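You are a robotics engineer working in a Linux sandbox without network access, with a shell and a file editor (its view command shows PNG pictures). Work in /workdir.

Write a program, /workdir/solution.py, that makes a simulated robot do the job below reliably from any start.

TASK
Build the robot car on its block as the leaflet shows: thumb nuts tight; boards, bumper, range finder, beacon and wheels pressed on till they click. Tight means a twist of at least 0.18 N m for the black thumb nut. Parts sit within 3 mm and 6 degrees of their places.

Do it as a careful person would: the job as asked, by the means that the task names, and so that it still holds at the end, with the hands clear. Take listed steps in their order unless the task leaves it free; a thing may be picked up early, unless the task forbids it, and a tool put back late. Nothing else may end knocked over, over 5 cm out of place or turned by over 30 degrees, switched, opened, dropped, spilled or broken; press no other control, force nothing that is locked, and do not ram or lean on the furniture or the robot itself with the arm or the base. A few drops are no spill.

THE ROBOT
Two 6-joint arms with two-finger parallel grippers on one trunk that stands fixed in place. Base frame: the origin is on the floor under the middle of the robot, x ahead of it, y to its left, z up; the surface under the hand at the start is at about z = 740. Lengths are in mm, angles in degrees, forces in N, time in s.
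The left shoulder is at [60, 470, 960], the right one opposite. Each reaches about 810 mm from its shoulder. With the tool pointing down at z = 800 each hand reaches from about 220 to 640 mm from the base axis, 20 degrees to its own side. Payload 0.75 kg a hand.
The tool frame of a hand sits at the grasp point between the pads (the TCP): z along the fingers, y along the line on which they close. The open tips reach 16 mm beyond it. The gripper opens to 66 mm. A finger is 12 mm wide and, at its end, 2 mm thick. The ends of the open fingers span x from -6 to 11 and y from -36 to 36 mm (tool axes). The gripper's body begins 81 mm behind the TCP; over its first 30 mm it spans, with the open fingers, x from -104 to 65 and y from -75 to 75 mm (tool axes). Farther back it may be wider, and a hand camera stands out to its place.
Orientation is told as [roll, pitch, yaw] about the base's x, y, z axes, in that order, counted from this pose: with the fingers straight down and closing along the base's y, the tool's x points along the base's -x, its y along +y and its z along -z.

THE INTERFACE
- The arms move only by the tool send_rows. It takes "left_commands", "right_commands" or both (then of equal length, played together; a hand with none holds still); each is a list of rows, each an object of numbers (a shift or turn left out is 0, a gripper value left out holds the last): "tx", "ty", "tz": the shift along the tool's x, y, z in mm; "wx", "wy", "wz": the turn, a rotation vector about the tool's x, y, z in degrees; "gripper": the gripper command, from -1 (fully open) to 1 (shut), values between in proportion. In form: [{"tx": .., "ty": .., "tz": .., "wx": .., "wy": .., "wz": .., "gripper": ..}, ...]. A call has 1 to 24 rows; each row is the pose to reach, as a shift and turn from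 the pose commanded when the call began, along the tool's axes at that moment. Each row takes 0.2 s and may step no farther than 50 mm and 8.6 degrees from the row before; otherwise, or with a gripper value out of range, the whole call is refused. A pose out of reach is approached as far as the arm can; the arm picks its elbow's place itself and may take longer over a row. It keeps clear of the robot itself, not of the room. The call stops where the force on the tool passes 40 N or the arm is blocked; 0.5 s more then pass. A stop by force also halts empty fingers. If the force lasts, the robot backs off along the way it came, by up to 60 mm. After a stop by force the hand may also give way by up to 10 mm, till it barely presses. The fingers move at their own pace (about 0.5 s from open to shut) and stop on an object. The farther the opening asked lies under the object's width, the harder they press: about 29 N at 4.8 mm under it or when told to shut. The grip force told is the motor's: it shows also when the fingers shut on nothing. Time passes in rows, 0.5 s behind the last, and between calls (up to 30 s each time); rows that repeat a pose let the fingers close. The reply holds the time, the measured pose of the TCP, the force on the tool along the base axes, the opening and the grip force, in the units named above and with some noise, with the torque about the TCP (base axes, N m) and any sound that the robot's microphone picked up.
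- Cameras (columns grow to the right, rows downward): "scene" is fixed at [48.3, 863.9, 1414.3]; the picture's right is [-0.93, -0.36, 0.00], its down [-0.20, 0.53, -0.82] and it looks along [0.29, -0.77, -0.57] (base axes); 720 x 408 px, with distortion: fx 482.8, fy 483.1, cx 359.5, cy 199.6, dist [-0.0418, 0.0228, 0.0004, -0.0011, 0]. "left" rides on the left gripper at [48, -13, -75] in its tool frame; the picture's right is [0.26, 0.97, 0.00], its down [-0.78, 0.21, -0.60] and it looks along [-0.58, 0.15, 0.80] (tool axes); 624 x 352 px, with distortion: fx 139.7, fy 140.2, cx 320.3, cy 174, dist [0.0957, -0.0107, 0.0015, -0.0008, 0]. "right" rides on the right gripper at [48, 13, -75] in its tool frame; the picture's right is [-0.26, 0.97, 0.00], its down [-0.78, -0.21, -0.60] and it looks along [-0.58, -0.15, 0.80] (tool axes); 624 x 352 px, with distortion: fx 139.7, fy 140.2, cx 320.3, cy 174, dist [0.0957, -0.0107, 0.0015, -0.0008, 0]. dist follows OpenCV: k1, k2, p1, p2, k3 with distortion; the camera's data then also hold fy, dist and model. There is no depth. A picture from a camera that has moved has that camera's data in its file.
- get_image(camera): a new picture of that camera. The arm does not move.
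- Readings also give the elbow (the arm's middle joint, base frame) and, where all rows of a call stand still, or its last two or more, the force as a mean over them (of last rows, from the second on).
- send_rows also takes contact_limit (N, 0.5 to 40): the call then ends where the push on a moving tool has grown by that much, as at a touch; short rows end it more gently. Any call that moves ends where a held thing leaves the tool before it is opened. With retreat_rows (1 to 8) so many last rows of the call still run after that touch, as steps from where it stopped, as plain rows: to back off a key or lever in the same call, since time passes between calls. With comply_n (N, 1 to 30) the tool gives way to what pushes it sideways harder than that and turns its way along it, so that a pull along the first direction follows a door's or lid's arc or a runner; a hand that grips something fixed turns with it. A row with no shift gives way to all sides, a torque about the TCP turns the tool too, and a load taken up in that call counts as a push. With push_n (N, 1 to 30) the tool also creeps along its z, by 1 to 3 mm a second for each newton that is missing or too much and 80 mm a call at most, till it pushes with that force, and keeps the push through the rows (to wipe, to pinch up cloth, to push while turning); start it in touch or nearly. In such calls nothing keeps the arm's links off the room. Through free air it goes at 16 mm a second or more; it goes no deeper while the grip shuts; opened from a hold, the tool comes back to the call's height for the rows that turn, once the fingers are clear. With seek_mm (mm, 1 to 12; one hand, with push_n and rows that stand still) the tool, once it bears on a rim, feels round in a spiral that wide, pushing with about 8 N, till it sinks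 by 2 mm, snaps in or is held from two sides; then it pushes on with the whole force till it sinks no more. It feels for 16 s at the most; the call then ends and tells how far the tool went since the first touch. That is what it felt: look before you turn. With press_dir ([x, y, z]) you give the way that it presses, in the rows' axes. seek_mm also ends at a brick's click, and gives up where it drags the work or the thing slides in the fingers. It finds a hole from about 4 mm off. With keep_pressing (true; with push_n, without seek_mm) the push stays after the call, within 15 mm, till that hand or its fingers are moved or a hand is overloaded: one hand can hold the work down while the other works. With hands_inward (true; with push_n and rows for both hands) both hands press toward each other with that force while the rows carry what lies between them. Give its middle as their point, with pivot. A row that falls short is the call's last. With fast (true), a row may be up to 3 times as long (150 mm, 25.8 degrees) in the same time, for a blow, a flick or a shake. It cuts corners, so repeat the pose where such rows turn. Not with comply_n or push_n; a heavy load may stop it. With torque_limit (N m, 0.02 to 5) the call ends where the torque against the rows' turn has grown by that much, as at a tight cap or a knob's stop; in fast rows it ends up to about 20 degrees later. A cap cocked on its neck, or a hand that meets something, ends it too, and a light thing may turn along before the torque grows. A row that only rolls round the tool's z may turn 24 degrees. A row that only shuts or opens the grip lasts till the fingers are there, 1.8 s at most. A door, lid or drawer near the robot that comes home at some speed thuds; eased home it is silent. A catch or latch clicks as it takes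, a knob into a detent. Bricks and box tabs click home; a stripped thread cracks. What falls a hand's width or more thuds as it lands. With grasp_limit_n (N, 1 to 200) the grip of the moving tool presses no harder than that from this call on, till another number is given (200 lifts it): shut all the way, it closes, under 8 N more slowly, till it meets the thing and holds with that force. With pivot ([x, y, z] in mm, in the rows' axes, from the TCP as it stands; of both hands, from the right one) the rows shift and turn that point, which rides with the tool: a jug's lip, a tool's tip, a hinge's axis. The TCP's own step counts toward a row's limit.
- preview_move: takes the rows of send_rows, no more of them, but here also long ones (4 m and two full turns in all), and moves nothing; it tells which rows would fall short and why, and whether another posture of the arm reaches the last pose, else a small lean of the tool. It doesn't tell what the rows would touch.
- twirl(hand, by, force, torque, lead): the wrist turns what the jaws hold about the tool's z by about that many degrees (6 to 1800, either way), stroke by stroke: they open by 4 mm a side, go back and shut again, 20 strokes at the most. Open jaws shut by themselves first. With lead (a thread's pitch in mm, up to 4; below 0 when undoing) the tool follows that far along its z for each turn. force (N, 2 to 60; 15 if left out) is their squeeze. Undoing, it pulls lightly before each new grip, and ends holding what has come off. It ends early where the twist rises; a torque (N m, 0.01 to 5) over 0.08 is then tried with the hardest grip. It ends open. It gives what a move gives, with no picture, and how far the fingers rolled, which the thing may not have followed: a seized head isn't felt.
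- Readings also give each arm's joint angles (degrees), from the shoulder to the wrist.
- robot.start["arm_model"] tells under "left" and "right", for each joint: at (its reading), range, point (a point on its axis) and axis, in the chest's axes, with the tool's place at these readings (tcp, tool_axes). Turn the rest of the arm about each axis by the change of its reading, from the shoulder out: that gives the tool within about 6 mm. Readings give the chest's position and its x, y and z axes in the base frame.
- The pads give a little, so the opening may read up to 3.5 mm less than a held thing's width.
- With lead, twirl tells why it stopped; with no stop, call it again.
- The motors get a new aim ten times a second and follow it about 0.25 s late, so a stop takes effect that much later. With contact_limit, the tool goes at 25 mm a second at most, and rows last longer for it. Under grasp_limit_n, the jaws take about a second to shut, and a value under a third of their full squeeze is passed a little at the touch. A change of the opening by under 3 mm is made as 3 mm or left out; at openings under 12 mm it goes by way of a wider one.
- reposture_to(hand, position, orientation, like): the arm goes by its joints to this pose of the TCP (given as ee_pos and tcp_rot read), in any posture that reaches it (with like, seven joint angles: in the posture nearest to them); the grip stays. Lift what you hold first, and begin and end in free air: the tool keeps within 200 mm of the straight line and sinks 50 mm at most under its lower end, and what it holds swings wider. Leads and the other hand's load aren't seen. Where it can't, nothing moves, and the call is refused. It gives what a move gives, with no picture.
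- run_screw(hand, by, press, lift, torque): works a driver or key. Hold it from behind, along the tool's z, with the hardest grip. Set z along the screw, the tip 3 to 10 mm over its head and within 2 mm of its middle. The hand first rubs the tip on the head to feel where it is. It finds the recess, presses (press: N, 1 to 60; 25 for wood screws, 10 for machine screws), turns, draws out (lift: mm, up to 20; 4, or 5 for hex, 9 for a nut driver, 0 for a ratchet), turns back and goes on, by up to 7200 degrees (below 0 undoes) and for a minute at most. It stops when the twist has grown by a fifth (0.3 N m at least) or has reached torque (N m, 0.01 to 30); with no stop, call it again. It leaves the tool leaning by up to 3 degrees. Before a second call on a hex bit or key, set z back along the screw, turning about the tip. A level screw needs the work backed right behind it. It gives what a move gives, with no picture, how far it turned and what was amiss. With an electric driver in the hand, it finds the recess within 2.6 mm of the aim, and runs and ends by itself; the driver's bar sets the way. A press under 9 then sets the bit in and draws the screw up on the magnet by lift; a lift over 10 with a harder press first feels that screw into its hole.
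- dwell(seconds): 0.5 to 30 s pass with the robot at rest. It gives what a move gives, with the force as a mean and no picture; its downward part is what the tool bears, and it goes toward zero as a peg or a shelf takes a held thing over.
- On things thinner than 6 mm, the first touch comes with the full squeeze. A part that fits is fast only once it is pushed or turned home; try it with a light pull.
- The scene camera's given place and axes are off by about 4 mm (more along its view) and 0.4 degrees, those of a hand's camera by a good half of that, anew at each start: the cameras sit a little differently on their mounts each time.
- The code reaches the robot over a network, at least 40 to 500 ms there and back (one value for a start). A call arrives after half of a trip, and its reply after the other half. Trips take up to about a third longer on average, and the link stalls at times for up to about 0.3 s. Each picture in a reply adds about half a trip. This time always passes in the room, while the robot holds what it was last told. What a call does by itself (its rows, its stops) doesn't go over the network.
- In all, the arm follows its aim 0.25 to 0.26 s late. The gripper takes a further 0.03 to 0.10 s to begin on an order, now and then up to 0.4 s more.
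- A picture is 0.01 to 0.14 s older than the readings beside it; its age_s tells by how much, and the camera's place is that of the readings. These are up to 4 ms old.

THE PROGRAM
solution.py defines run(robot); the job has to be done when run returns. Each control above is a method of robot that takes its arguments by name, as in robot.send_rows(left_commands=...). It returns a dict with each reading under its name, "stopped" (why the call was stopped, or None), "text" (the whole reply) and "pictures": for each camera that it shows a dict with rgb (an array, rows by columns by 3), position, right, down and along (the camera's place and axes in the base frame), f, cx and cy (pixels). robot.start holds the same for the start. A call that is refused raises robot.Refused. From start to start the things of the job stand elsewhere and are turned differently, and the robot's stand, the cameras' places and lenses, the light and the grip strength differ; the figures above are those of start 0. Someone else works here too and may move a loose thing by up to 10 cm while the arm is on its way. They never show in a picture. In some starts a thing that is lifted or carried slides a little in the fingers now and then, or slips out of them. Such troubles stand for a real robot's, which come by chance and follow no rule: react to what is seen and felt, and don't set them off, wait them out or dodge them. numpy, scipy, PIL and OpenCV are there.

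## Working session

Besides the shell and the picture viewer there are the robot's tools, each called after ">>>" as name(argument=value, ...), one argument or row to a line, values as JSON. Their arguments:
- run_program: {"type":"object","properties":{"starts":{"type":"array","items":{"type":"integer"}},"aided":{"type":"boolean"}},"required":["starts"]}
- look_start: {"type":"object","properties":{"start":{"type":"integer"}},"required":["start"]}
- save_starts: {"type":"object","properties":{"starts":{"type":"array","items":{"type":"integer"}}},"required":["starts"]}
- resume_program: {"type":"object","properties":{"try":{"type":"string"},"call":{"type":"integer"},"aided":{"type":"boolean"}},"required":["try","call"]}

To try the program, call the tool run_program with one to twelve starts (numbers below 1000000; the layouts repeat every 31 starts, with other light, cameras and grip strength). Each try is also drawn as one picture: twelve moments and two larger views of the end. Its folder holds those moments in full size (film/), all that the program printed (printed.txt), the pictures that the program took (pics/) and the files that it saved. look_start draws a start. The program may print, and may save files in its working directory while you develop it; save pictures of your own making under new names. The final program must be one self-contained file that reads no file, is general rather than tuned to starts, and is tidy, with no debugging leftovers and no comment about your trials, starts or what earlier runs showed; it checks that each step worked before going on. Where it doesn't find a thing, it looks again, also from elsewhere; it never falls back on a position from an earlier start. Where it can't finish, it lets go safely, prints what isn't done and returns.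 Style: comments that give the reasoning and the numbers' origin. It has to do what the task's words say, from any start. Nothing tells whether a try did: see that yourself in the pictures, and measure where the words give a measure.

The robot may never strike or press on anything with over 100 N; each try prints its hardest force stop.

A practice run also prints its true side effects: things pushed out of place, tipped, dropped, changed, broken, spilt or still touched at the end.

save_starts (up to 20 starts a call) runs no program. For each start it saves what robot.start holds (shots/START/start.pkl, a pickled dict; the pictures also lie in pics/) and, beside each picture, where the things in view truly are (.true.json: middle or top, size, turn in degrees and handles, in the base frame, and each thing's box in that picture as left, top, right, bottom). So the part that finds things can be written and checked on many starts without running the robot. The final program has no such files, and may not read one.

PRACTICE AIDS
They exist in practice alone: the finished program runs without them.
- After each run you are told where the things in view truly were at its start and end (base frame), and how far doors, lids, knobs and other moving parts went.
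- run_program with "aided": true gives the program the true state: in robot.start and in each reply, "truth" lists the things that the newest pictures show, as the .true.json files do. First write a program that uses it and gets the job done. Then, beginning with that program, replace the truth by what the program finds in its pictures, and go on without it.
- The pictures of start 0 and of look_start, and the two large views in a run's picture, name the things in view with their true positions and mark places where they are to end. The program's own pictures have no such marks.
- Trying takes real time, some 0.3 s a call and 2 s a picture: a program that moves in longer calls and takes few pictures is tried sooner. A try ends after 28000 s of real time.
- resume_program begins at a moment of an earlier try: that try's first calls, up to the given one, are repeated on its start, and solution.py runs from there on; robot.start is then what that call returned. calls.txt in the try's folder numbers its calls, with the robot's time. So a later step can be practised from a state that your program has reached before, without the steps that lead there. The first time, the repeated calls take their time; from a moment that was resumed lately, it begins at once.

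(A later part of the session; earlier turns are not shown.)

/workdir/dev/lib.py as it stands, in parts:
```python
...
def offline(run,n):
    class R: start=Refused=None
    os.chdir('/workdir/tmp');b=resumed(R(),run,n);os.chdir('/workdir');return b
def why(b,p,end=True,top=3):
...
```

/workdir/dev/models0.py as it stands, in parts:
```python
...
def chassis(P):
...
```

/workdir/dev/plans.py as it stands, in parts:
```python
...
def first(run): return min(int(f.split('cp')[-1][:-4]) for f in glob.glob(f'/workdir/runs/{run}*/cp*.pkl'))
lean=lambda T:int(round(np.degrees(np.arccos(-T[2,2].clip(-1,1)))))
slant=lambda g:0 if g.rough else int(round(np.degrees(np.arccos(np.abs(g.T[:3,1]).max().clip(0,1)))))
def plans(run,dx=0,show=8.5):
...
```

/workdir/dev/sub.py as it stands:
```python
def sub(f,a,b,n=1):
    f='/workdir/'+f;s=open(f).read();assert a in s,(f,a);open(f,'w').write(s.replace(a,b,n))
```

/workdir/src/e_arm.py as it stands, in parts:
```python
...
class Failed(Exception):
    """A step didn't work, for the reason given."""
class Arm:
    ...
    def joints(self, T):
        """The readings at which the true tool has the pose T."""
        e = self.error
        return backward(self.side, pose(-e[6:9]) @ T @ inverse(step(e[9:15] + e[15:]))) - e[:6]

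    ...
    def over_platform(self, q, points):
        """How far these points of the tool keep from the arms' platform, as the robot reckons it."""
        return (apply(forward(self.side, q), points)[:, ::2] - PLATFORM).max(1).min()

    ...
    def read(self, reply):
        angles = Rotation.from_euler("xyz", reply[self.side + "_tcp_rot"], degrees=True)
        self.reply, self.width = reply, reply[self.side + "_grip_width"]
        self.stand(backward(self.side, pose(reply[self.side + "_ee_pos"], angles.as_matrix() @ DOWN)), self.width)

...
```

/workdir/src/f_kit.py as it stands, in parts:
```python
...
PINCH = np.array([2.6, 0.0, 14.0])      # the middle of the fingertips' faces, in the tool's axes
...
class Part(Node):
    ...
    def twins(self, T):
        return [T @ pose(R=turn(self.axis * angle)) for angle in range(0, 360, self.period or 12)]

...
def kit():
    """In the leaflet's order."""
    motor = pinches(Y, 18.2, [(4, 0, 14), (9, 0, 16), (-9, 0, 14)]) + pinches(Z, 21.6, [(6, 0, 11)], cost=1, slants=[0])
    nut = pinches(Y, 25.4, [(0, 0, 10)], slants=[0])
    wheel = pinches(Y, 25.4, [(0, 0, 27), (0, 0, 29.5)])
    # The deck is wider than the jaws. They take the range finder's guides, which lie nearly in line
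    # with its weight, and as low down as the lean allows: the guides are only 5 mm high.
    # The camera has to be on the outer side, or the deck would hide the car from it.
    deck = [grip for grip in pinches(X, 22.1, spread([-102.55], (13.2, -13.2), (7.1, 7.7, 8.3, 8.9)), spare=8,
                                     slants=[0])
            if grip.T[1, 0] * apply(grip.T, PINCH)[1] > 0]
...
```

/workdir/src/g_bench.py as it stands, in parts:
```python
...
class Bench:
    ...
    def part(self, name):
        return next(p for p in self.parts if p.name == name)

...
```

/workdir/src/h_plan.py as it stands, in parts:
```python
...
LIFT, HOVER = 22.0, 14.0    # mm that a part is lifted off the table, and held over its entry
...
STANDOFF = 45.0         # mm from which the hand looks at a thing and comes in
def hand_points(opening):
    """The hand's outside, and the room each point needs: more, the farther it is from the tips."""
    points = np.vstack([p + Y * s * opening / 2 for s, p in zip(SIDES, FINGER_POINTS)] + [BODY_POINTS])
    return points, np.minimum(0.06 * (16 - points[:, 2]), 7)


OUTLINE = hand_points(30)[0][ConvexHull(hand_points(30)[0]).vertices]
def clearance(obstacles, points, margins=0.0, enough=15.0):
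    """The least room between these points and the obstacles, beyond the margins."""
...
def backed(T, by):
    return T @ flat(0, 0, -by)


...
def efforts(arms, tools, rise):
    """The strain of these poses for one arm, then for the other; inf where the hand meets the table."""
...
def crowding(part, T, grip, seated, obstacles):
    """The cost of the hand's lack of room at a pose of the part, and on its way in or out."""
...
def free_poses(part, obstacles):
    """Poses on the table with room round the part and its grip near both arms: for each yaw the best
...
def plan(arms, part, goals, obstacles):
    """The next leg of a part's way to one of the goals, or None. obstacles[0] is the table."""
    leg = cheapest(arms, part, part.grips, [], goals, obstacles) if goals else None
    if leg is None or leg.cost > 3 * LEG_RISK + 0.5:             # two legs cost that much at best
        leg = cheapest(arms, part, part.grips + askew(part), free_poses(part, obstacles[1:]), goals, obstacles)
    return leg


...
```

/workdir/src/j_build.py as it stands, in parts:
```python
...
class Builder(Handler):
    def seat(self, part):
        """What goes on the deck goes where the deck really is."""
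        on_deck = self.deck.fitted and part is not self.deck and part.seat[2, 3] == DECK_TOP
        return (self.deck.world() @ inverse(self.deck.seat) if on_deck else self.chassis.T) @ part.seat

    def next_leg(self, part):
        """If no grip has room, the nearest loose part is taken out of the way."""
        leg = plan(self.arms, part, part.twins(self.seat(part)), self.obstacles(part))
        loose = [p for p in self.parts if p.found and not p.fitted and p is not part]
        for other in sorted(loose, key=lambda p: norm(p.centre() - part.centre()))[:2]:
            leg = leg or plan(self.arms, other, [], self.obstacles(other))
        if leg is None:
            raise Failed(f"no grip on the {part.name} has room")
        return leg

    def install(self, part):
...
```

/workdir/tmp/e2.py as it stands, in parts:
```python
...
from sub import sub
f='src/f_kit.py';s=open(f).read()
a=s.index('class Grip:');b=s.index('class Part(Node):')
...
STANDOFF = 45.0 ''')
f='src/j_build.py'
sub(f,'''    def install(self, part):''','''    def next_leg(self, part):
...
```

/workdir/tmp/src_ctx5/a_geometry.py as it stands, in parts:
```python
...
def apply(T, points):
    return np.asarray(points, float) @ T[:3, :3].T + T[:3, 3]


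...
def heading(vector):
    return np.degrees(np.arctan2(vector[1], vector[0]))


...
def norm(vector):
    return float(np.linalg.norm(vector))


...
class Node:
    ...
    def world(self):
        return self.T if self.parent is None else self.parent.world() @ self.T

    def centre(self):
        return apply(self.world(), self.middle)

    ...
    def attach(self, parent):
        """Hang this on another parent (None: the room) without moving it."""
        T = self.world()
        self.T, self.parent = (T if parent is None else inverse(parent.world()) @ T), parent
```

```bash
cd /workdir && cat src/b_models.py; cat dev/lib.py dev/plans.py dev/harness.py tmp/full.py dev/s.sh dev/n.sh
```

```text
# ----------------------------------------------------------------------------------------------
# The kit. Sizes are measured from close pictures of the parts; colours are as they appear beside
# the table's top when that is balanced to TABLE. Each part is drawn as it sits in the car, whose
# frame has x toward the rear, y across and z up from the chassis; the origin is under its middle.
# ----------------------------------------------------------------------------------------------

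TABLE, WALL, PAPER, WOOD = (150, 168, 176), (185, 183, 175), (235, 233, 222), (195, 160, 110)
BLUE, BLACK, DARK = (62, 118, 195), (52, 52, 52), (42, 42, 42)
YELLOW, RIM, BRASS, ORANGE, AMBER = (222, 190, 28), (135, 110, 18), (147, 127, 68), (226, 112, 48), (215, 138, 45)
WHITE, LIGHT, GREY, STEEL = (225, 225, 220), (195, 195, 193), (146, 146, 148), (155, 150, 140)
RED, GREEN, PURPLE, CREAM = (165, 48, 48), (52, 76, 62), (88, 72, 100), (195, 186, 155)
SIDES = (-1, 1)


def mirrored(half):
    return half + [(x, -y) for x, y in half]


def bay(front, rear, side, leg, heights):
    """Four corner guides, 2 mm thick, round the space front..rear by -side..side."""
    return [wall for x, out in ((front, -1), (rear, 1)) for s in SIDES for wall in (
        box((x, x + 2 * out), (s * (side + 2), s * (side - leg)), heights, BLACK),
        box((x + 2 * out, x - leg * out), (s * side, s * (side + 2)), heights, BLACK))]


def chassis_model():
    end, narrow, wide, under = P(113), P(40), P(54.9), (P(-2.3), 0)
    neck, hip, rump, corner = P(-45), P(92), P(104), P(5.9)
    solids = [prism(mirrored([(-end, narrow - corner), (corner - end, narrow), (end - corner, narrow),
                              (end, narrow - corner)]), under, BLUE),
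              prism(mirrored([(P(-56.9), narrow), (neck, wide), (hip, wide), (rump, narrow)]), under, BLUE)]
    solids += bay(P(-110), P(-94), P(20.9), P(5.5), (0, P(5.1)))         # bumper
    solids += bay(P(-63.5), P(-18.5), P(22.4), P(7.5), (0, P(5.6)))  # driver board
    solids += bay(P(-11.6), P(21.5), P(29.9), P(8.5), (0, P(9)))       # cell pack
    nose, tail, inner, outer, high = P(24.2), P(91), P(31.9), P(51.9), (0, P(7.8))
    rails, slot, pitch, lane = ((P(44), P(51.9)), (P(71), P(89))), P(-28.5), P(20), P(45.5)
    for s in SIDES:                                                  # motor bays and slots
        solids += [box(xs, (s * inner, s * outer), high, BLACK) for xs in ((nose - 2, nose), (tail, tail + 2))]
        solids += [box(xs, (s * a, s * b), high, BLACK) for xs in rails
                   for a, b in ((inner - 2, inner), (outer, outer + 2))]
        solids += [box((slot + k * pitch - 5.5, slot + k * pitch + 5.5), (s * (lane - 1.5), s * (lane + 1.5)),
                       (0, 0.05), (120, 135, 145)) for k in range(3)]
    return solids


def stud_model():
    """Only the threaded ends can be seen well: the polished shanks mirror the chassis."""
    radius, ends = P(3.1), (P(44), P(57))
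    return [rod((s * 75, 0), radius, ends, LIGHT) for s in SIDES]


def block_model():
    floor, top, half, side, end, inner, outer = P(-43.7), P(-36.6), P(51.8), P(44.6), P(127.3), P(87), P(116.6)
    return [box((-end, end), (-half, half), (floor, top), WOOD)] + [
        box((s * inner, s * outer), (-side, side), (top, -3), WOOD) for s in SIDES]


def deck_model():
    top = P(4.6)
    solids = [prism(rounded((-114.5, 114.5), (-43, 43), P(6.1)), (0, top), LIGHT)]
    high = (top, P(9.7))
    solids += bay(P(-111.6), P(-93.5), P(15), P(5.5), high)          # range finder
    solids += bay(P(-58.6), P(-12.8), P(38.9), P(8.5), high)           # breadboard
    solids += bay(P(-3.9), P(58.6), P(39.8), P(8.6), high)               # controller board
    front, rear, side, tall = P(91.8), P(111), P(14.1), (top, P(22.7))   # battery pocket
    solids += [box(xs, (-side - 2, side + 2), tall, BLACK) for xs in ((front - 2, front), (rear, rear + 2))]
    solids += [box((front, rear), (s * side, s * (side + 2)), tall, BLACK) for s in SIDES]
    centre = (P(-74.6), P(-30))                                      # beacon ring
    inner, outer = circle(centre, P(6.6), 10), circle(centre, P(8.9), 10)
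    solids += [prism([inner[k - 1], inner[k], outer[k - 1], outer[k]], high, BLACK) for k in range(10)]
    paint, y, barb, head, shaft = (top, top + 0.05), P(28.4), P(-74.1), P(9), P(3.1)
    solids += [prism([(P(-82.9), y), (barb, y - head), (barb, y + head)], paint, (215, 45, 40)),
               box((barb, P(-67.1)), (y - shaft, y + shaft), paint, (215, 45, 40))]
    return solids + [rod((s * 75, 0), 3.5, paint, (95, 90, 85)) for s in SIDES]


def stand_model():
    """The wooden H that the deck comes on, in the deck's frame."""
    return [box(xs, (-half, half), (-20, 0), WOOD) for xs, half in (((-74, -58), 25.5), ((-58, 45), 10), ((45, 61), 25.5))]


def motor_model(s):
    """s is the side of the car that it goes on; the long end of its shaft points there."""
    half, neck, can, cap, flats, strap = P(9.1), P(-4.6), P(-15.4), P(-25.6), P(8.5), P(9.2)

    def barrel(xs, radius, colour):
        return prism(np.clip(circle((0, 11), radius), (-flats, 0), (flats, 23)), xs, colour, 0)

    low, high, r = P(7.8), P(14.1), P(9.5)
    return [prism(rounded((neck, P(32.3)), (0, P(21.6)), 2.5), (-half, half), YELLOW, 1),
            barrel((can, neck), P(10.3), YELLOW), barrel((cap, can), r, STEEL), barrel((P(-30.6), cap), r, DARK),
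            box((P(-32.2), can), (-strap, strap), (low, high), (165, 165, 160)),
            rod((P(20.9), 11), 2.7, (s * P(-14), s * P(21.6)), WHITE, 1, 10)]


def clamp_model():
    half, under, top, block_end = P(11.2), 5, P(10), P(31)
    tab, inner, outer = P(5.9), P(16.1), P(39.9)
    return [prism(rounded((-half, half), (-51, 51), P(6.2)), (under, top), GREY),
            box((-half, half), (-block_end, block_end), (0, under), GREY),
            rod((0, 0), P(3.5), (top, top + 0.05), DARK)] + [
        box((-tab, tab), (s * inner, s * outer), (top, 18), (162, 162, 164)) for s in SIDES]


def cells_model():
    half, end, inside, apart, radius, top = P(14.8), P(28.9), P(24.5), P(8), P(7.3), P(29.6)
    return ([box((-half, half), (s * inside, s * end), (0, top), DARK) for s in SIDES]
            + [rod((s * apart, z), radius, (-inside, inside), CREAM, 1, 12) for z in (7.5, 22.4) for s in SIDES]
            + [box((-1.5, 1.5), (-inside, inside), (0, P(27.6)), DARK),
               box((-half, half), (-inside, inside), (P(12.1), P(19)), DARK)])


def driver_model():
    half, top, high, blue, sink, caps = P(21.6), P(5.9), P(15.7), (62, 98, 165), P(11), P(14.7)
    sides, inner, outer, ring, radius = (P(1.6), P(12.1)), P(13.1), P(20.3), P(18.5), P(4.1)
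    tips, spine, peak, paint = P(-21.2), P(-10.9), P(29.5), (top, top + 0.05)
    fins = [((tips, spine), (y - 0.55, y + 0.55)) for y in np.linspace(-sink, sink, 6)] + [((spine, P(-7.3)), (-sink, sink))]
    diodes, near, far = (P(-13.9), P(1)), P(14.9), P(18.7)
    return ([box((-half, half), (-half, half), (0, top - 1.5), (200, 190, 175)),
             box((-half, half), (-half, half), (top - 1.5, top), (140, 44, 44)),
             box((P(14), P(20.7)), (P(-14.5), P(1.4)), (top, high), blue)]
            + [box(xs, ys, zs, colour) for xs, ys in fins
               for zs, colour in (((top, peak - 0.05), (50, 42, 42)), ((peak - 0.05, peak), (105, 100, 95)))]
            + [rod(centre, radius, zs, colour, sides=10) for centre in ((P(3.5), P(-6.2)), (P(9.4), P(6.6)))
               for zs, colour in (((top, caps - 0.05), (85, 50, 50)), ((caps - 0.05, caps), (205, 203, 195)))]
            + [box(sides, (s * inner, s * outer), (top, high), blue) for s in SIDES]
            + [box(diodes, (s * near, s * far), paint, (70, 42, 42)) for s in SIDES]
            + [rod((a * ring, b * ring), 2.6, paint, (150, 140, 130), sides=8) for a in SIDES for b in SIDES])


def bumper_model():
    half, under, end, strip = P(6.7), P(6.6), P(49.9), P(48.5)
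    return [prism(rounded((-half, half), (-end, end), 2), (under, P(19.8)), ORANGE),
            box((P(-10.8), -half), (-strip, strip), (P(7.6), P(18.7)), BLACK),
            box((-7, 7), (-20, 20), (0, under), ORANGE)]


def spacer_model(length):
    return [rod((0, 0), P(7.8), (0, length), BRASS), rod((0, 0), P(3.4), (length, length + 0.05), (70, 55, 25))]


def nut_model():
    under, top = P(5.2), P(14.9)
    return [rod((0, 0), P(12.7), (under, top), BLACK, sides=20), rod((0, 0), 7, (0, under), BLACK),
            rod((0, 0), 3, (top, top + 0.05), (15, 15, 15))]


def controller_model():
    half, end, tray, top, header = P(30.3), P(38.9), 8, 9.6, P(17.7)
    x, y, r = P(11.4), P(7.6), P(7)
    return [box((-half, half), (-end, end), (0, tray), WHITE),
            box((P(-27), P(27.1)), (P(-35.9), P(36)), (tray, top), GREEN),
            box((P(-25.7), P(-23)), (P(-15.7), P(32.2)), (top, header), DARK),
            box((P(23.4), P(26)), (P(-6), P(32)), (top, header), DARK),
            box((P(-18.9), P(-7)), (P(-40), P(-23.9)), (top, P(20.4)), LIGHT),
            box((P(10.2), P(20.7)), (P(-36), P(-27.1)), (top, P(19.2)), DARK),
            box((P(0.2), P(9.8)), (P(23.6), P(34)), (top, 12), STEEL),
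            rod((P(14.3), P(-11)), 3.2, (top, 15), WHITE, sides=10),
            rod((P(13.1), P(-18.4)), 3.2, (top, 15), WHITE, sides=10),
            box((P(-3.7), P(0)), (P(-25), P(-14.1)), (top, 13), STEEL),
            prism([(x - r, y), (x + r, y), (x, y - r), (x, y + r)], (top, top + 1.5), (70, 70, 72))]


def breadboard_model():
    half, end, top, field, outer, hole_x, hole_y = P(22), P(38), P(9.9), P(29.1), P(19.3), P(16), P(33.3)
    paint, nub, nubs = (top, top + 0.05), P(20.3), (0, P(7))
    return ([box((-half, half), (-end, end), (0, top), WHITE),
             box((-2, 2), (-end - 1.5, -end), nubs, WHITE),
             box((-outer, outer), (-field, field), paint, (200, 200, 195)),
             box((-1.2, 1.2), (-field, field), (top, top + 0.1), (120, 120, 116))]
            + [box((-half - 1.5, -half), (s * nub - 2, s * nub + 2), nubs, WHITE) for s in SIDES]
            + [rod((a * hole_x, b * hole_y), 2.3, paint, (110, 108, 102), sides=8) for a in SIDES for b in SIDES])


def battery_model():
    half, end, top = P(8.5), P(13), P(46.1)
    return [prism(rounded((-half, half), (-end, end), 2), (0, top), PURPLE),
            box((1.2 - half, half - 1.2), (1.2 - end, end - 1.2), (top, top + 0.05), BLACK)] + [
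        rod((0, s * 6.4), 3.3, (top, top + 2), STEEL, sides=8) for s in SIDES]


def finder_model():
    foot, sole, back, board, half, plate = P(13.8), P(6.3), P(9.5), P(3.5), P(22.2), P(11.9)
    eye, level, radius, mesh, front = P(9.6), P(18.6), P(7.3), P(5.5), P(-8.9)
    return [box((back - 16, back), (-foot, foot), (0, sole), WHITE),
            box((board + 1.6, back), (-plate, plate), (sole, P(23.2)), WHITE),
            box((board, board + 1.6), (-half, half), (P(8.8), P(26.9)), (130, 48, 46))] + [
        solid for s in SIDES for solid in (rod((s * eye, level), radius, (front, board), (175, 175, 172), 0, 12),
                                           rod((s * eye, level), mesh, (front - 0.05, front), BLACK, 0, 12))]


def beacon_model():
    plug, base, radius, top = P(4.8), P(13.4), P(8.1), P(31.6)
    return [rod((0, 0), P(5.9), (0, plug), BLACK), rod((0, 0), P(8.9), (plug, base), BLACK),
            turned([(radius, base), (radius, top - 7), (0.85 * radius, top - 3.3), (0.5 * radius, top - 0.8),
                    (0.1, top)], AMBER)]


def wheel_model():
    """About its axle."""
    half, shoulder, tread, wall, rim = P(12.7), P(10), P(32.5), P(29.7), P(25.7)
    return [turned([(wall, -half), (tread, -shoulder), (tread, shoulder), (wall, half)], (50, 49, 49), 1, 24),
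            rod((0, 0), rim, (-half - 0.05, half + 0.05), RIM, 1, 24)]


def leaflet_model():
    """An A3 card, from the middle of its lower edge; it leans back by 30 degrees."""
    return [prism([(0, 0), (2, 0), (150.5, 257), (148.5, 257)], (-210, 210), PAPER, 1)]


def finger_model(s):
    """In the tool's axes, from the inner face of its tip; s is its side. The wedge comes first."""
    tip, waist, root, grey = 16, P(-32.4), P(-55.2), (62, 62, 62)
    back, front, thick = P(-2.5), P(7.8), P(0.6)
    back_waist, front_waist, inner_waist, outer_waist = P(-20), P(17.1), P(4.9), P(23.5)
    back_root, inner_root, outer_root = P(-28), P(7.2), P(26.9)
    at_waist = [(x, s * y, waist) for x in (back_waist, front_waist) for y in (inner_waist, outer_waist)]
    knuckle = circle((P(16.7), P(-49.4)), P(9.6), 12)
    return [Solid([(x, s * y, tip) for x in (back, front) for y in (0, thick)] + at_waist, grey),
            Solid(at_waist + [(x, s * y, root) for x in (back_root, 15) for y in (inner_root, outer_root)], grey),
            prism(knuckle, (s * inner_root, s * outer_root), grey, 1),
            box((P(-19.5), P(18)), (s * P(7.7), s * P(27.2)), (-82, root), grey)]
"offline: all of src in this namespace plus viewing helpers"
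import glob,re,pickle,json,time,sys,os
P=lambda v:v
for f in sorted(glob.glob('/workdir/src/*.py')): exec(compile(open(f).read(),f,'exec'))
exec(open('/workdir/dev/harness.py').read())
from PIL import Image
def load(f): return Loader(open(f,'rb')).load()
def label(im,t):
    im=np.ascontiguousarray(im);cv2.putText(im,str(t),(3,14),0,0.45,(255,255,0),1);return im
def sheet(ims,cols,fn='/workdir/tmp/a.png'):
    h=max(i.shape[0] for i in ims);w=max(i.shape[1] for i in ims);rows=-(-len(ims)//cols);o=np.zeros((rows*h,cols*w,3),np.uint8)
    for k,i in enumerate(ims): o[k//cols*h:k//cols*h+i.shape[0],k%cols*w:k%cols*w+i.shape[1]]=i
    Image.fromarray(o).save(fn)
def pictures(run,side=None):
    o=[]
    for f in sorted(glob.glob(f'{run}/pics/*.png')):
        n,s=os.path.basename(f)[:-4].split('_')[:2]
        if s=='scene' or (side and s!=side) or not os.path.exists(f[:-3]+'json'): continue
        p=json.load(open(f[:-3]+'json'));p['rgb']=np.array(Image.open(f).convert('RGB'));p['side']=s;p['n']=int(n);o.append(p)
    return o
def start_of(k):
    class R: start=pickle.load(open(f'/workdir/shots/{k}/start.pkl','rb'))
    return R
def see(a,p,w=66): a.stand(backward(a.side,camera_pose(p)@inverse(a.told_mount)),w)
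def ovs(run,ns=None,cols=4,size=300):
    run=glob.glob(f'/workdir/runs/{run}*')[0];fs=sorted(glob.glob(run+'/ov*.jpg'));fs=[f for f in fs if ns is None or int(f[-8:-4]) in ns];ims=[]
    for f in fs:
        im=np.array(Image.open(f));k=size/max(im.shape[:2]);ims.append(label(cv2.resize(im,None,fx=k,fy=k,interpolation=cv2.INTER_AREA),f[-8:-4]))
    sheet(ims,cols)
def offline(run,n):
    class R: start=Refused=None
    os.chdir('/workdir/tmp');b=resumed(R(),run,n);os.chdir('/workdir');return b
def why(b,p,end=True,top=3):
    obs=b.obstacles(p);ghost=Node('ghost',np.eye(4),p.solids)
    for a in b.arms:
        rows=[]
        for T in p.twins(b.seat(p) if end else p.world())[::3 if p.period==0 else 1]:
            tools=T@np.array([g.T for g in p.grips]);c=strain(a,tools,p.entry+HOVER if end else LIFT);ghost.T=T
            for k in np.nonzero(np.isfinite(c))[0]:
                g=p.grips[k];pts,m=hand_points(min(g.opening,g.width+RELEASE) if end else g.opening)
                sw=np.vstack([apply(backed(tools[k],by),pts) for by in (0,20,STANDOFF)])
                r=[(clearance([o],sw,np.tile(m,3),4.),o.name) for o in obs]+[(clearance([ghost],sw,0,4.),'own')]
                rows.append((min(r),np.degrees(np.arccos(-tools[k][2,2].clip(-1,1))),tools[k][2,0]>0,apply(g.T,PINCH),c[k]))
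        rows.sort(key=lambda r:-r[0][0]);print(' ',p.name,'end' if end else 'start',a.side,len(rows),' '.join(f'[{r[0][0]:.1f} {r[0][1]} lean{r[1]:.0f} up{int(r[2])} {r[3].round()} c{r[4]:.1f}]' for r in rows[:top]))
def shot(run,n):
    "Builder and View as they were at debug picture n"
    S=pickle.load(open(glob.glob(f'/workdir/runs/{run}*/st{n}.pkl')[0],'rb'))
    class R: start=pickle.load(open('/workdir/shots/0/start.pkl','rb'))
    b=Builder(R());restore(b,S);a=[x for x in b.arms if x.side==S['side']][0]
    v=a.view(R.start['pictures'][a.side]);v.image=S['image'].astype(np.float32);return b,a,v,b.part(S['part'])
def zoom(v,nodes,c,h,size=330,edges=True):
    T=v.camera.world();z=c-T[:3,3];z/=norm(z);x=np.cross(T[:3,1],z);x/=norm(x);y=np.cross(z,x)
    a=(np.arange(size)-size/2+.5)/size*2*h;A,B=np.meshgrid(a,a);uv=v.pixels(c+A[...,None]*x+B[...,None]*y).astype(np.float32)
    im=(255*(cv2.remap(v.image,uv,None,cv2.INTER_CUBIC).clip(0,255)/255)**.7).astype(np.uint8)
    l,t=np.maximum(uv.reshape(-1,2).min(0).astype(int)-2,0);r,b=np.minimum(uv.reshape(-1,2).max(0).astype(int)+3,(WIDTH,HEIGHT));col=draw(v,nodes,(l,t,r,b),4)[0]
    col=cv2.remap(col,(uv-np.float32([l,t])+.5)*4-.5,None,cv2.INTER_LINEAR).clip(0,255).astype(np.uint8)
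    if edges: g=cv2.Canny(col,10,24)>0;im[g&(np.indices(g.shape).sum(0)%4<2)]=(255,0,255)
    return im
def dry(b):
    "make sends only record"
    b.sent=[]
    for a in b.arms:
        def snd(aims,width=None,a=a,**k):
            b.sent.append((a.side,a.aim.copy(),np.array(aims)));a.aim=np.array(aims[-1]);a.stand(a.aim.copy(),a.width if width is None else width)
        a.send=snd
    return b
def shots(pat,name,held=None,fitted=False):
    o=[]
    for f in sorted(glob.glob(f'/workdir/runs/{pat}*/st*.pkl')):
        S=pickle.load(open(f,'rb'))
        if name in S['part'] and held in (None,any(a[2] for a in S['arms'])): o.append((f.split('/')[-2],int(f.split('st')[-1][:-4])))
    return o
def drawn(v,nodes,c,h,size=330):
    w=copy.copy(v);w.image=soften(draw(v,nodes)[0],2,.6);return zoom(w,[],c,h,size,False)
"python dev/plans.py RUN [dx] : plan all parts offline from the 'found' checkpoint"
exec(open('/workdir/dev/lib.py').read())
def first(run): return min(int(f.split('cp')[-1][:-4]) for f in glob.glob(f'/workdir/runs/{run}*/cp*.pkl'))
lean=lambda T:int(round(np.degrees(np.arccos(-T[2,2].clip(-1,1)))))
slant=lambda g:0 if g.rough else int(round(np.degrees(np.arccos(np.abs(g.T[:3,1]).max().clip(0,1)))))
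def plans(run,dx=0,show=8.5):
    b=offline(run,first(run));b.chassis.T=shifted(b.chassis.T,X*dx);o=[];t0=time.time()
    for p in b.parts:
        s=''
        if not p.found: o.append(p.name+' NOTFOUND');continue
        try:
            for k in range(5):
                l=b.next_leg(p);q=l.part
                s+=f' {"" if q is p else "<"+q.name+">"}{l.arm.side[0]}{lean(l.start@l.grip.T)}/{lean(l.end@l.grip.T)}'+('R' if l.grip.rough else '')+(f's{sl}' if (sl:=slant(l.grip)) else '')+('' if k else f'={l.cost:.0f}')
                q.T=l.end;q.raised=0
                if k==0: c=l.cost
                if l.last: break
            if c>show or k or slant(l.grip): o.append(p.name+s)
        except Failed: o.append(p.name.upper()+s+' NONE')
        p.T=b.seat(p);p.fitted=True;p.attach(b.chassis)
        if 'nut' in p.name:
            w=stroke(b.arms,p,b.chassis.T@p.seat,b.obstacles(p));o.append('STROKE NONE' if w is None else f'[{w[0].side[0]}{lean(w[1].T)} {w[2][0]-w[2][-1]}]')
    print(run,b.chassis.T[:2,3].round(),f'{time.time()-t0:.0f}s:',' | '.join(o),flush=True)
if __name__=='__main__':
    for r in sys.argv[1:]: plans(*[r.split('+')[0]],*[float(v) for v in r.split('+')[1:]])
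import pickle,time,os,sys
np.set_printoptions(suppress=True,linewidth=220,precision=2)
class Proxy:
    "counts and logs calls"
    def __init__(s,robot,n=0,verbose=False):
        s.robot,s.n,s.start,s.Refused,s.verbose,s.log=robot,n,robot.start,robot.Refused,verbose,open('log.txt','w')
    def __getattr__(s,name):
        def call(**kw):
            r=getattr(s.robot,name)(**kw);s.n+=1
            a={k:(len(v) if k.endswith('commands') else v) for k,v in kw.items()}
            print('####',s.n,name,a,'\n',r.get('text'),file=s.log,flush=True)
            return r
        return call
def _cls(n): return globals()[n]
def _new(n): c=globals()[n];return c.__new__(c)
class _Named:
    pass
class Saver(pickle.Pickler):
    def persistent_id(s,o):
        if isinstance(o,Proxy): return 'robot'
        if (isinstance(o,type) or callable(o)) and globals().get(getattr(o,'__name__',''),None) is o and getattr(o,'__module__',None)==_cls.__module__: return 'g:'+o.__name__
class Loader(pickle.Unpickler):
    robot=None
    def persistent_load(s,p): return Loader.robot if p=='robot' else globals()[p[2:]]
def dump(o,f):
    with open(f,'wb') as h: Saver(h).dump(o)
def overlay(v,nodes,window=None,s=2,gamma=.75):
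    window=window or (0,0,WIDTH,HEIGHT);l,t,r,b=window
    col,near,num,_=draw(v,nodes,window,s)
    im=cv2.resize(v.image[t:b,l:r],None,fx=s,fy=s,interpolation=cv2.INTER_CUBIC).clip(0,255);im=(255*(im/255)**gamma).astype(np.uint8)
    g=col.sum(2);e=np.zeros(g.shape,bool);e[:,1:]|=np.abs(np.diff(g,axis=1))>14;e[1:]|=np.abs(np.diff(g,axis=0))>14
    im[e]=(0.5*im[e]+0.5*np.array([255,40,255])).astype(np.uint8);return im
def note(*a):
    print(*[f'{x:.2f}' if isinstance(x,(float,np.floating)) else x for x in a],flush=True,file=NOTES)
NOTES=open('notes.txt','a') if 'runs' in os.getcwd() else sys.stdout
SHOW=[0]
def debug(b,arm,view,nodes,part,agreement,before,was):
    n=getattr(arm.robot,'n',0);f=lambda v:'['+' '.join(f'{x:.1f}' for x in v)+']'
    ref=max((x for x in agreement if x is not part),key=lambda x:agreement[x][1])
    note(f'  #{n} see {agreement[part][0]:.2f}/{agreement[part][1]} {ref.name[:5]} {agreement[ref][0]:.2f} tool',f(step_of(inverse(before)@arm.tool.T)),'part',f(step_of(pose(-part.middle)@inverse(was)@part.T@pose(part.middle))))
    pickle.dump(dict(state(b),side=arm.side,part=part.name,image=view.image.astype(np.float16),extra=None),open(f'st{n}.pkl','wb'))
    l,t,r,bb=view.window([part],45)
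    if r-l>8 and bb-t>8: cv2.imwrite(f'ov{n:04d}.jpg',overlay(view,nodes,(l,t,r,bb),3 if r-l<170 else 2)[...,::-1])
def state(b):
    nodes=[b.table,b.chassis,b.block,b.studs,b.leaflet,b.stand]+b.parts;nm=lambda n:None if n is None else n.name if n.name!='tool' else [a.side for a in b.arms if a.tool is n][0]
    plain=lambda o:{k:v for k,v in vars(o).items() if k in('T','found','fitted','raised','error','covariance','lag','lag_covariance','q','aim','width','balance','blur','told_mount','reply','clicked')}
    S=dict(nodes={n.name:(plain(n),nm(n.parent)) for n in nodes},fixed=[n.name for n in b.fixed],unseen=[(n.name,n.T,[s.corners for s in n.solids]) for n in b.unseen[1:]],arms=[(plain(a),a.camera.T,nm(a.held)) for a in b.arms])
    for a in S['arms']: a[0]['reply']={k:v for k,v in a[0]['reply'].items() if k not in('pictures',)}
    return S
def restore(b,S):
    nodes={n.name:n for n in [b.table,b.chassis,b.block,b.studs,b.leaflet,b.stand]+b.parts};nodes.update({a.side:a.tool for a in b.arms});nodes[None]=None
    for k,(d,p) in S['nodes'].items(): vars(nodes[k]).update(d);nodes[k].parent=nodes[p]
    b.fixed=[nodes[k] for k in S['fixed']];b.unseen+=[Node(n,T,[Solid(c,DARK) for c in cs]) for n,T,cs in S['unseen']]
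    for a,(d,C,h) in zip(b.arms,S['arms']): vars(a).update({k:v for k,v in d.items() if not k.startswith('lag') or d['lag'].ndim==1});a.camera.T=C;a.held=nodes[h];q=a.q;a.q=None;a.stand(q,a.width)
def checkpoint(b,what='',extra=None):
    n=b.arms[0].robot.n;S=state(b);S['extra']=extra;pickle.dump(S,open(f'cp{n}.pkl','wb'));note('== checkpoint',n,what)
def resumed(robot,run,n):
    import glob
    S=pickle.load(open(glob.glob(f'/workdir/runs/{run}*/cp{n}.pkl')[0],'rb'))
    robot=Proxy(robot,n);robot.start=pickle.load(open('/workdir/shots/0/start.pkl','rb'));b=Builder(robot);restore(b,S);b.extra=S['extra'];return b
def truth_of(b,name):
    r=max((a.reply for a in b.arms),key=lambda r:r.get('time',0));t=r.get('truth') or []
    return [(x['centre'],x['yaw'],x.get('tilt')) for x in (t['things'] if isinstance(t,dict) else t) if name in x['name']]
_send=Arm.send
def send(a,aims,width=None,**kw):
    q0,a0=a.q.copy(),a.aim.copy();r=_send(a,aims,width,**kw)
    if 'runs' in os.getcwd():
        with open('moves.pkl','ab') as h: pickle.dump(dict(n=a.robot.n,side=a.side,q0=q0,a0=a0,aims=np.array(aims),q=a.q.copy(),lag=a.lag.copy(),F=a.reply[a.side+'_contact_force'],M=a.reply[a.side+'_wrist_torque'],t=a.reply['time'],held=a.held and a.held.name,stopped=r),h)
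    return r
Arm.send=send
def moves(run):
    import glob
    o=[];h=open(glob.glob(f'/workdir/runs/{run}*')[0]+'/moves.pkl','rb')
    try:
        while 1: o.append(pickle.load(h))
    except EOFError: return o
def extra_text(r): return [l for l in r['text'].split('\n') if not l.startswith(('left_','right_','chest','time','left joints','right joints'))]
def run(robot):
    b=Builder(Proxy(robot))
    try: b.build();note('DONE')
    except Failed as e: note('FAILED',e);print('FAILED',e)
#!/bin/bash
# summary of the runs with this prefix (default: newest)
p=${1:-$(ls /workdir/runs | tail -1 | cut -c1-3)}
for d in /workdir/runs/${p}*; do echo "== $(basename $d) $(grep checkpoint $d/notes.txt | tail -1)"; grep -E "TROUBLE|FAILED|DONE|SLID|^room|^travel|^twists|FLIP" $d/notes.txt | cut -c1-140
awk '/^peck/{n++} /^placed/{printf "%s:%d ", substr($2,1,5), n; n=0} END{print ""}' $d/notes.txt; done
#!/bin/bash
# notes of the newest (or given) run
d=$(ls -d /workdir/runs/${1}* | tail -1); cut -c1-${2:-170} $d/notes.txt; tail -5 $d/printed.txt 2>/dev/null | cut -c1-200
```

```bash
cd /workdir && cat > tmp/w6.py <<'E'
exec(open('/workdir/dev/plans.py').read().split("if __name__")[0])
b=offline('046_start6',first('046_start6'))
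print(b.chassis.T[:3,3])
for p in b.parts: print(p.name,p.found,p.centre().round(),round(heading(p.T[:3,0])),end='; ')
print()
for p in b.parts:
    if p.name in('right motor','motor clamp','left motor'):
        why(b,p,False);why(b,p,True)
    p.T=b.seat(p);p.fitted=True;p.attach(b.chassis)
E
python tmp/w6.py; ls runs | tail -12; ls runs/046_start6 | head -20
```

```text
[566.07  47.33 783.8 ]
left motor True [666. 199. 751.] 8; right motor True [610. -62. 751.] -5; cell pack True [520. 327. 755.] 136; motor clamp True [508. 210. 749.] 35; bumper True [657. 136. 750.] 96; driver board True [573. 398. 755.] -177; long spacer True [382. 175. 760.] 0; short spacer True [518. -48. 747.] 0; deck True [ 516. -328.  771.] 0; front nut True [421. -63. 747.] 2; rear nut True [431. 255. 747.] 1; controller board True [ 513. -152.  750.] -62; breadboard True [357.  78. 745.] 45; battery True [575. 185. 764.] 178; beacon True [ 526. -238.  749.] 148; range finder True [ 344. -135.  749.] 149; left wheel True [619. 267. 772.] 11; right wheel True [ 708. -166.  772.] 6; 
  left motor start right 0 
  left motor start left 170 [4.0 battery lean30 up0 [ 4.  0. 14.] c2.0] [4.0 battery lean30 up0 [ 9.  0. 16.] c2.3] [4.0 battery lean30 up0 [-9.  0. 14.] c1.4]
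  left motor end right 0 
  left motor end left 162 [2.5 own lean48 up0 [ 9.  0. 16.] c1.9] [2.5 own lean42 up0 [ 4.  0. 14.] c1.8] [2.5 own lean42 up0 [ 9.  0. 16.] c1.9]
  right motor start right 69 [4.0 battery lean48 up0 [ 4.  0. 14.] c2.8] [4.0 battery lean48 up0 [ 9.  0. 16.] c3.0] [4.0 battery lean48 up0 [-9.  0. 14.] c2.3]
  right motor start left 0 
  right motor end right 6 [-0.6 chassis lean49 up1 [-9.  0. 14.] c4.2] [-0.6 chassis lean55 up0 [-9.  0. 14.] c3.7] [-0.6 chassis lean49 up0 [-9.  0. 14.] c4.8]
  right motor end left 28 [-0.4 chassis lean38 up1 [-9.  0. 14.] c5.0] [-2.4 shanks lean49 up0 [-9.  0. 14.] c2.6] [-2.7 shanks lean55 up0 [ 4.  0. 14.] c3.1]
  motor clamp start right 0 
  motor clamp start left 2986 [4.0 battery lean12 up0 [0. 0. 7.] c0.3] [4.0 battery lean12 up0 [ 0. 12.  7.] c0.4] [4.0 battery lean12 up0 [  0. -12.   7.] c0.3]
  motor clamp end right 0 
  motor clamp end left 154 [1.5 own lean49 up0 [ 0. 12.  7.] c4.3] [1.5 own lean49 up0 [  0. -12.   7.] c4.3] [1.3 left motor lean43 up0 [ 0. 24.  7.] c4.1]
044_start1
044_start3
044_start4
044_start5
045_start1
045_start3
045_start4
045_start5
046_start2
046_start6
046_start7
046_start8
calls.txt
cp47.pkl
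cp66.pkl
film
film.png
log.txt
moves.pkl
notes.txt
ov0050.jpg
ov0052.jpg
ov0057.jpg
ov0059.jpg
ov0061.jpg
ov0066.jpg
pics
printed.txt
solution.py
st50.pkl
st52.pkl
st57.pkl
```

```bash
cd /workdir && cat > tmp/e1.py <<'E'
exec(open('dev/sub.py').read())
sub('src/f_kit.py','[(4, 0, 14), (9, 0, 16), (-9, 0, 14)])','[(4, 0, 14), (9, 0, 16), (-9, 0, 14), (-20, 0, 13.5)])')
sub('src/j_build.py','''        """If no grip has room, the nearest loose part is taken out of the way."""
        leg = plan(self.arms, part, part.twins(self.seat(part)), self.obstacles(part))
        loose = [p for p in self.parts if p.found and not p.fitted and p is not part]
        for other in sorted(loose, key=lambda p: norm(p.centre() - part.centre()))[:2]:
            leg = leg or plan(self.arms, other, [], self.obstacles(other))
        if leg is None:
            raise Failed(f"no grip on the {part.name} has room")
        return leg
''','''        """If a loose part leaves no room for a grip, that part is taken out of the way first."""
        goals, obstacles = part.twins(self.seat(part)), self.obstacles(part)
        if leg := plan(self.arms, part, goals, obstacles):
            return leg
        loose = [p for p in self.parts if p in obstacles and not p.fitted]
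        if wish := plan(self.arms, part, goals, [node for node in obstacles if node not in loose]):
            for other in loose:
                if np.isinf(crowding(part, wish.start, wish.grip, False, [other])):
                    leg = leg or plan(self.arms, other, [], self.obstacles(other))
        if leg is None:
            raise Failed(f"no hand has the reach and the room for the {part.name}")
        return leg
''')
E
python tmp/e1.py; python dev/plans.py 046_start6
cat > tmp/w6.py <<'E'
exec(open('/workdir/dev/plans.py').read().split("if __name__")[0])
b=offline('046_start6',first('046_start6'))
for p in b.parts[:8]: p.T=b.seat(p);p.fitted=True;p.attach(b.chassis)
d=b.deck;obs=b.obstacles(d)
ps=free_poses(d,obs[1:]);holds=np.array([g.T for g in d.grips]);gc=np.array([g.cost for g in d.grips])
print(len(ps))
for T in ps:
    e=efforts(b.arms,T@holds,LIFT).reshape(2,-1)+gc
    o=[]
    for a,c in zip(b.arms,e):
        k=c.argmin();o.append((round(c[k],1),crowding(d,T,d.grips[k],False,obs),round(a.over_platform(a.joints(T@holds[k]),np.vstack([OUTLINE,OUTLINE-Z*STANDOFF])))))
    print(round(heading(T[:3,0])),apply(T,(-102.5,0,0)).round(),o)
for T in (d.T,b.seat(d)):
    e=efforts(b.arms,T@holds,d.entry+HOVER).reshape(2,-1)+gc;print(e.min(1))
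E
python tmp/w6.py | cut -c1-150
```

```text
046_start6 [566.  47.] 18s: right motor r49/49s12=16 | MOTOR CLAMP NONE | bumper l30/30R=29 l18/18 | short spacer r18/18=13 l42/42 | deck r0/0=12 l0/0 | [l24 156] | [l48 28] | controller board r0/0=14 l48/48 | breadboard l0/0=11 l24/24 | battery l60/60=11 | range finder r36/54=10 l12/12 | right wheel r38/49s12=14
57
0 [300. 183. 740.] [(np.float64(13.6), inf, 39), (np.float64(0.3), np.float64(1.0000000000000906), 40)]
0 [240. 183. 740.] [(np.float64(10.5), inf, -21), (np.float64(0.4), np.float64(1.0000000000000906), -20)]
0 [450. 173. 740.] [(np.float64(inf), inf, 74), (np.float64(0.2), np.float64(1.0000000000000906), 190)]
15 [267. 143. 740.] [(np.float64(8.3), inf, 14), (np.float64(0.3), np.float64(1.0000000000000906), 0)]
15 [327. 163. 740.] [(np.float64(16.1), inf, 83), (np.float64(0.3), np.float64(1.0000000000000906), 60)]
15 [457. 153. 740.] [(np.float64(inf), inf, 82), (np.float64(0.2), np.float64(1.0000000000000906), 190)]
30 [373. 141. 740.] [(np.float64(inf), inf, 36), (np.float64(0.2), np.float64(1.0000000000000906), 106)]
30 [243. 221. 740.] [(np.float64(inf), inf, -66), (np.float64(0.5), np.float64(1.0000000000000906), -24)]
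45 [271. 219. 740.] [(np.float64(inf), inf, -63), (np.float64(0.4), np.float64(1.0000000000000906), 8)]
45 [381. 119. 740.] [(np.float64(inf), inf, 29), (np.float64(0.2), np.float64(1.257033104413325), 118)]
45 [251. 169. 740.] [(np.float64(inf), inf, -69), (np.float64(0.3), np.float64(1.0000000000000906), -12)]
60 [289. 197. 740.] [(np.float64(inf), inf, -57), (np.float64(0.3), np.float64(1.0000000000000906), 23)]
60 [269. 147. 740.] [(np.float64(inf), inf, -62), (np.float64(0.3), np.float64(1.0000000000000906), 3)]
60 [259.  97. 740.] [(np.float64(8.0), inf, -4), (np.float64(0.2), np.float64(1.0000000000000906), -7)]
75 [287. 173. 740.] [(np.float64(inf), inf, -57), (np.float64(0.3), np.float64(1.0000000000000906), 21)]
75 [317. 213. 740.] [(np.float64(inf), inf, -44), (np.float64(0.3), np.float64(1.0000000000000906), 51)]
75 [257.  43. 740.] [(np.float64(0.6), np.float64(1.0000000000000906), -7), (np.float64(0.2), np.float64(1.0000000000000906), -9)]
90 [297. 170. 740.] [(np.float64(inf), inf, -45), (np.float64(0.3), np.float64(1.0000000000000906), 36)]
90 [267. -40. 740.] [(np.float64(0.3), np.float64(1.0000000000000906), 6), (np.float64(0.5), np.float64(1.0000000000000906), 6)]
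90 [337. 200. 740.] [(np.float64(inf), inf, -25), (np.float64(0.3), np.float64(1.0000000000000906), 76)]
105 [337. 177. 740.] [(np.float64(inf), inf, -25), (np.float64(0.3), np.float64(1.0000000000000906), 72)]
105 [307. -53. 740.] [(np.float64(0.2), np.float64(1.0000000000000906), 42), (np.float64(1.1), np.float64(1.0000000000000906), 42)]
105 [307. 137. 740.] [(np.float64(15.6), inf, -33), (np.float64(0.3), np.float64(1.0000000000000906), 42)]
120 [379. 183. 740.] [(np.float64(inf), inf, -1), (np.float64(0.3), np.float64(1.0000000000000906), 113)]
120 [419. 133. 740.] [(np.float64(16.1), inf, 38), (np.float64(0.3), np.float64(1.0000000000000906), 153)]
135 [421. 151. 740.] [(np.float64(15.9), inf, 66), (np.float64(0.3), np.float64(1.0000000000000906), 159)]
135 [391. 191. 740.] [(np.float64(inf), inf, 12), (np.float64(0.3), np.float64(1.0000000000000906), 129)]
150 [433. 159. 740.] [(np.float64(16.8), inf, 102), (np.float64(0.3), np.float64(1.0000000000000906), 171)]
165 [447. 167. 740.] [(np.float64(inf), inf, 67), (np.float64(0.3), np.float64(1.0000000000000906), 185)]
180 [ 450. -223.  740.] [(np.float64(0.2), np.float64(1.0000000000000906), 190), (np.float64(inf), inf, 68)]
180 [470. 177. 740.] [(np.float64(inf), inf, 79), (np.float64(0.3), np.float64(1.0000000000000906), 210)]
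-165 [ 453. -223.  740.] [(np.float64(0.3), np.float64(1.0000000000000906), 193), (np.float64(inf), inf, 65)]
-165 [453. 187. 740.] [(np.float64(inf), inf, 64), (np.float64(0.2), np.float64(1.0000000000000906), 187)]
-150 [ 447. -211.  740.] [(np.float64(0.3), np.float64(1.0000000000000906), 182), (np.float64(inf), inf, 64)]
-150 [ 447. -161.  740.] [(np.float64(0.3), np.float64(1.7347174280578084), 182), (np.float64(19.1), inf, 115)]
-135 [ 419. -209.  740.] [(np.float64(0.3), np.float64(1.0000000000000906), 160), (np.float64(inf), inf, 55)]
-135 [ 429. -159.  740.] [(np.float64(0.3), np.float64(1.0000000000000906), 170), (np.float64(16.4), inf, 70)]
-135 [ 469. -199.  740.] [(np.float64(0.3), np.float64(1.422143264951498), 209), (np.float64(inf), inf, 85)]
-120 [351.  13. 740.] [(np.float64(0.9), np.float64(1.0000000000000906), 87), (np.float64(0.3), np.float64(1.0000000000000906), 86)]
-120 [ 401. -217.  740.] [(np.float64(0.3), np.float64(1.0000000000000906), 137), (np.float64(inf), inf, 39)]
-120 [ 421. -167.  740.] [(np.float64(0.3), np.float64(1.0000000000000906), 157), (np.float64(inf), inf, 62)]
-105 [313.  17. 740.] [(np.float64(0.6), np.float64(1.0000000000000906), 49), (np.float64(0.3), np.float64(1.0000000000000906), 47)]
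-105 [ 343. -213.  740.] [(np.float64(0.3), np.float64(1.0000000000000906), 79), (np.float64(inf), inf, 3)]
-105 [ 393. -213.  740.] [(np.float64(0.2), np.float64(1.0000000000000906), 129), (np.float64(inf), inf, 34)]
-90 [273.  -0. 740.] [(np.float64(0.3), np.float64(1.0000000000000906), 12), (np.float64(0.3), np.float64(1.0000000000000906), 12)]
-90 [ 313. -210.  740.] [(np.float64(0.3), np.float64(1.0000000000000906), 52), (np.float64(inf), inf, -12)]
-90 [263. -50. 740.] [(np.float64(0.2), np.float64(1.0000000000000906), 2), (np.float64(0.6), np.float64(1.0000000000000906), 2)]
-75 [ 283. -207.  740.] [(np.float64(0.4), np.float64(1.0000000000000906), 17), (np.float64(inf), inf, -37)]
-75 [253. -27. 740.] [(np.float64(0.2), np.float64(1.0000000000000906), -13), (np.float64(0.4), np.float64(1.0000000000000906), -13)]
-75 [ 263. -127.  740.] [(np.float64(0.3), np.float64(1.0000000000000906), -2), (np.float64(inf), inf, -39)]
-60 [ 271. -203.  740.] [(np.float64(0.4), np.float64(1.0000000000000906), 7), (np.float64(inf), inf, -44)]
-60 [ 261. -143.  740.] [(np.float64(0.3), np.float64(1.0000000000000906), -2), (np.float64(inf), inf, -43)]
-45 [ 259. -161.  740.] [(np.float64(0.3), np.float64(1.0000000000000906), -4), (np.float64(inf), inf, -46)]
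-30 [ 247. -169.  740.] [(np.float64(0.3), np.float64(1.0000000000000906), -20), (np.float64(12.7), inf, 16)]
-15 [253. 223. 740.] [(np.float64(15.3), inf, -32), (np.float64(0.5), np.float64(1.0000000000000906), -8)]
-15 [313. 213. 740.] [(np.float64(16.4), inf, 20), (np.float64(0.4), np.float64(1.0000000000000906), 52)]
-15 [ 243. -187.  740.] [(np.float64(0.4), np.float64(1.0000000000000906), -21), (np.float64(12.0), inf, -4)]
[0.31  inf]
[10.34  1.2 ]
```

```bash
cd /workdir && cat > tmp/w6.py <<'E'
exec(open('/workdir/dev/plans.py').read().split("if __name__")[0])
b=offline('046_start6',first('046_start6'))
for p in b.parts[:3]: p.T=b.seat(p);p.fitted=True;p.attach(b.chassis)
d=b.parts[3];obs=b.obstacles(d)
holds=np.array([g.T for g in d.grips]);gc=np.array([g.cost for g in d.grips])
for T in d.twins(b.seat(d))[:1]:
    e=efforts(b.arms,T@holds,d.entry+HOVER).reshape(2,-1)+gc
    for k in np.argsort(e[1])[:200]:
        if not np.isfinite(e[1,k]): break
        g=d.grips[k];c=crowding(d,T,g,True,obs)
        if np.isfinite(c) or k%10==0:
            pts,m=hand_points(g.opening);sw=np.vstack([apply(backed(g.T,by),pts) for by in (0,20,STANDOFF)])
            print(k,round(e[1,k],1),c,lean(g.T),slant(g),apply(g.T,PINCH),'own',clearance([d],apply(d.world(),sw),0,4),'table',clearance([b.table],apply(d.world(),sw),np.tile(m,3),4))
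E
python tmp/w6.py | cut -c1-150 | head -30
```

```text
6410 4.3 inf 48 0 [ 0. 28. 14.] own -1.1282998226524796 table -1.8512745864079392
6110 4.4 inf 48 0 [ 0. 28. 14.] own -1.2026143052001999 table 4
6400 4.6 inf 60 0 [ 0. 28. 14.] own -1.4167295593006202 table -26.911888554736038
6100 4.6 inf 60 0 [ 0. 28. 14.] own -1.5033320996791417 table -3.9179426748328616
1093 7.4 0.6645140890149178 55 12 [ 0. 12.  7.] own 4 table -4.578973290167628
1092 7.4 1.0267378390150315 55 12 [ 0.  12.   5.5] own 3.896798082671694 table -6.078972816801784
1043 7.7 1.6233565782737651 61 12 [ 0. 12.  7.] own 3.2180039701394207 table -14.859547697395701
1143 7.8 0.0 49 12 [ 0. 12.  7.] own 4 table -0.6540570364355744
1142 7.8 0.3844935650769613 49 12 [ 0.  12.   5.5] own 4 table -2.1540565630696165
1197 8.1 0.6849861123972147 43 12 [ 0. 24.  7.] own 4 table -0.6970809110484879
6420 8.4 inf 36 0 [ 0. 28. 14.] own -0.615738775441514 table 4
```

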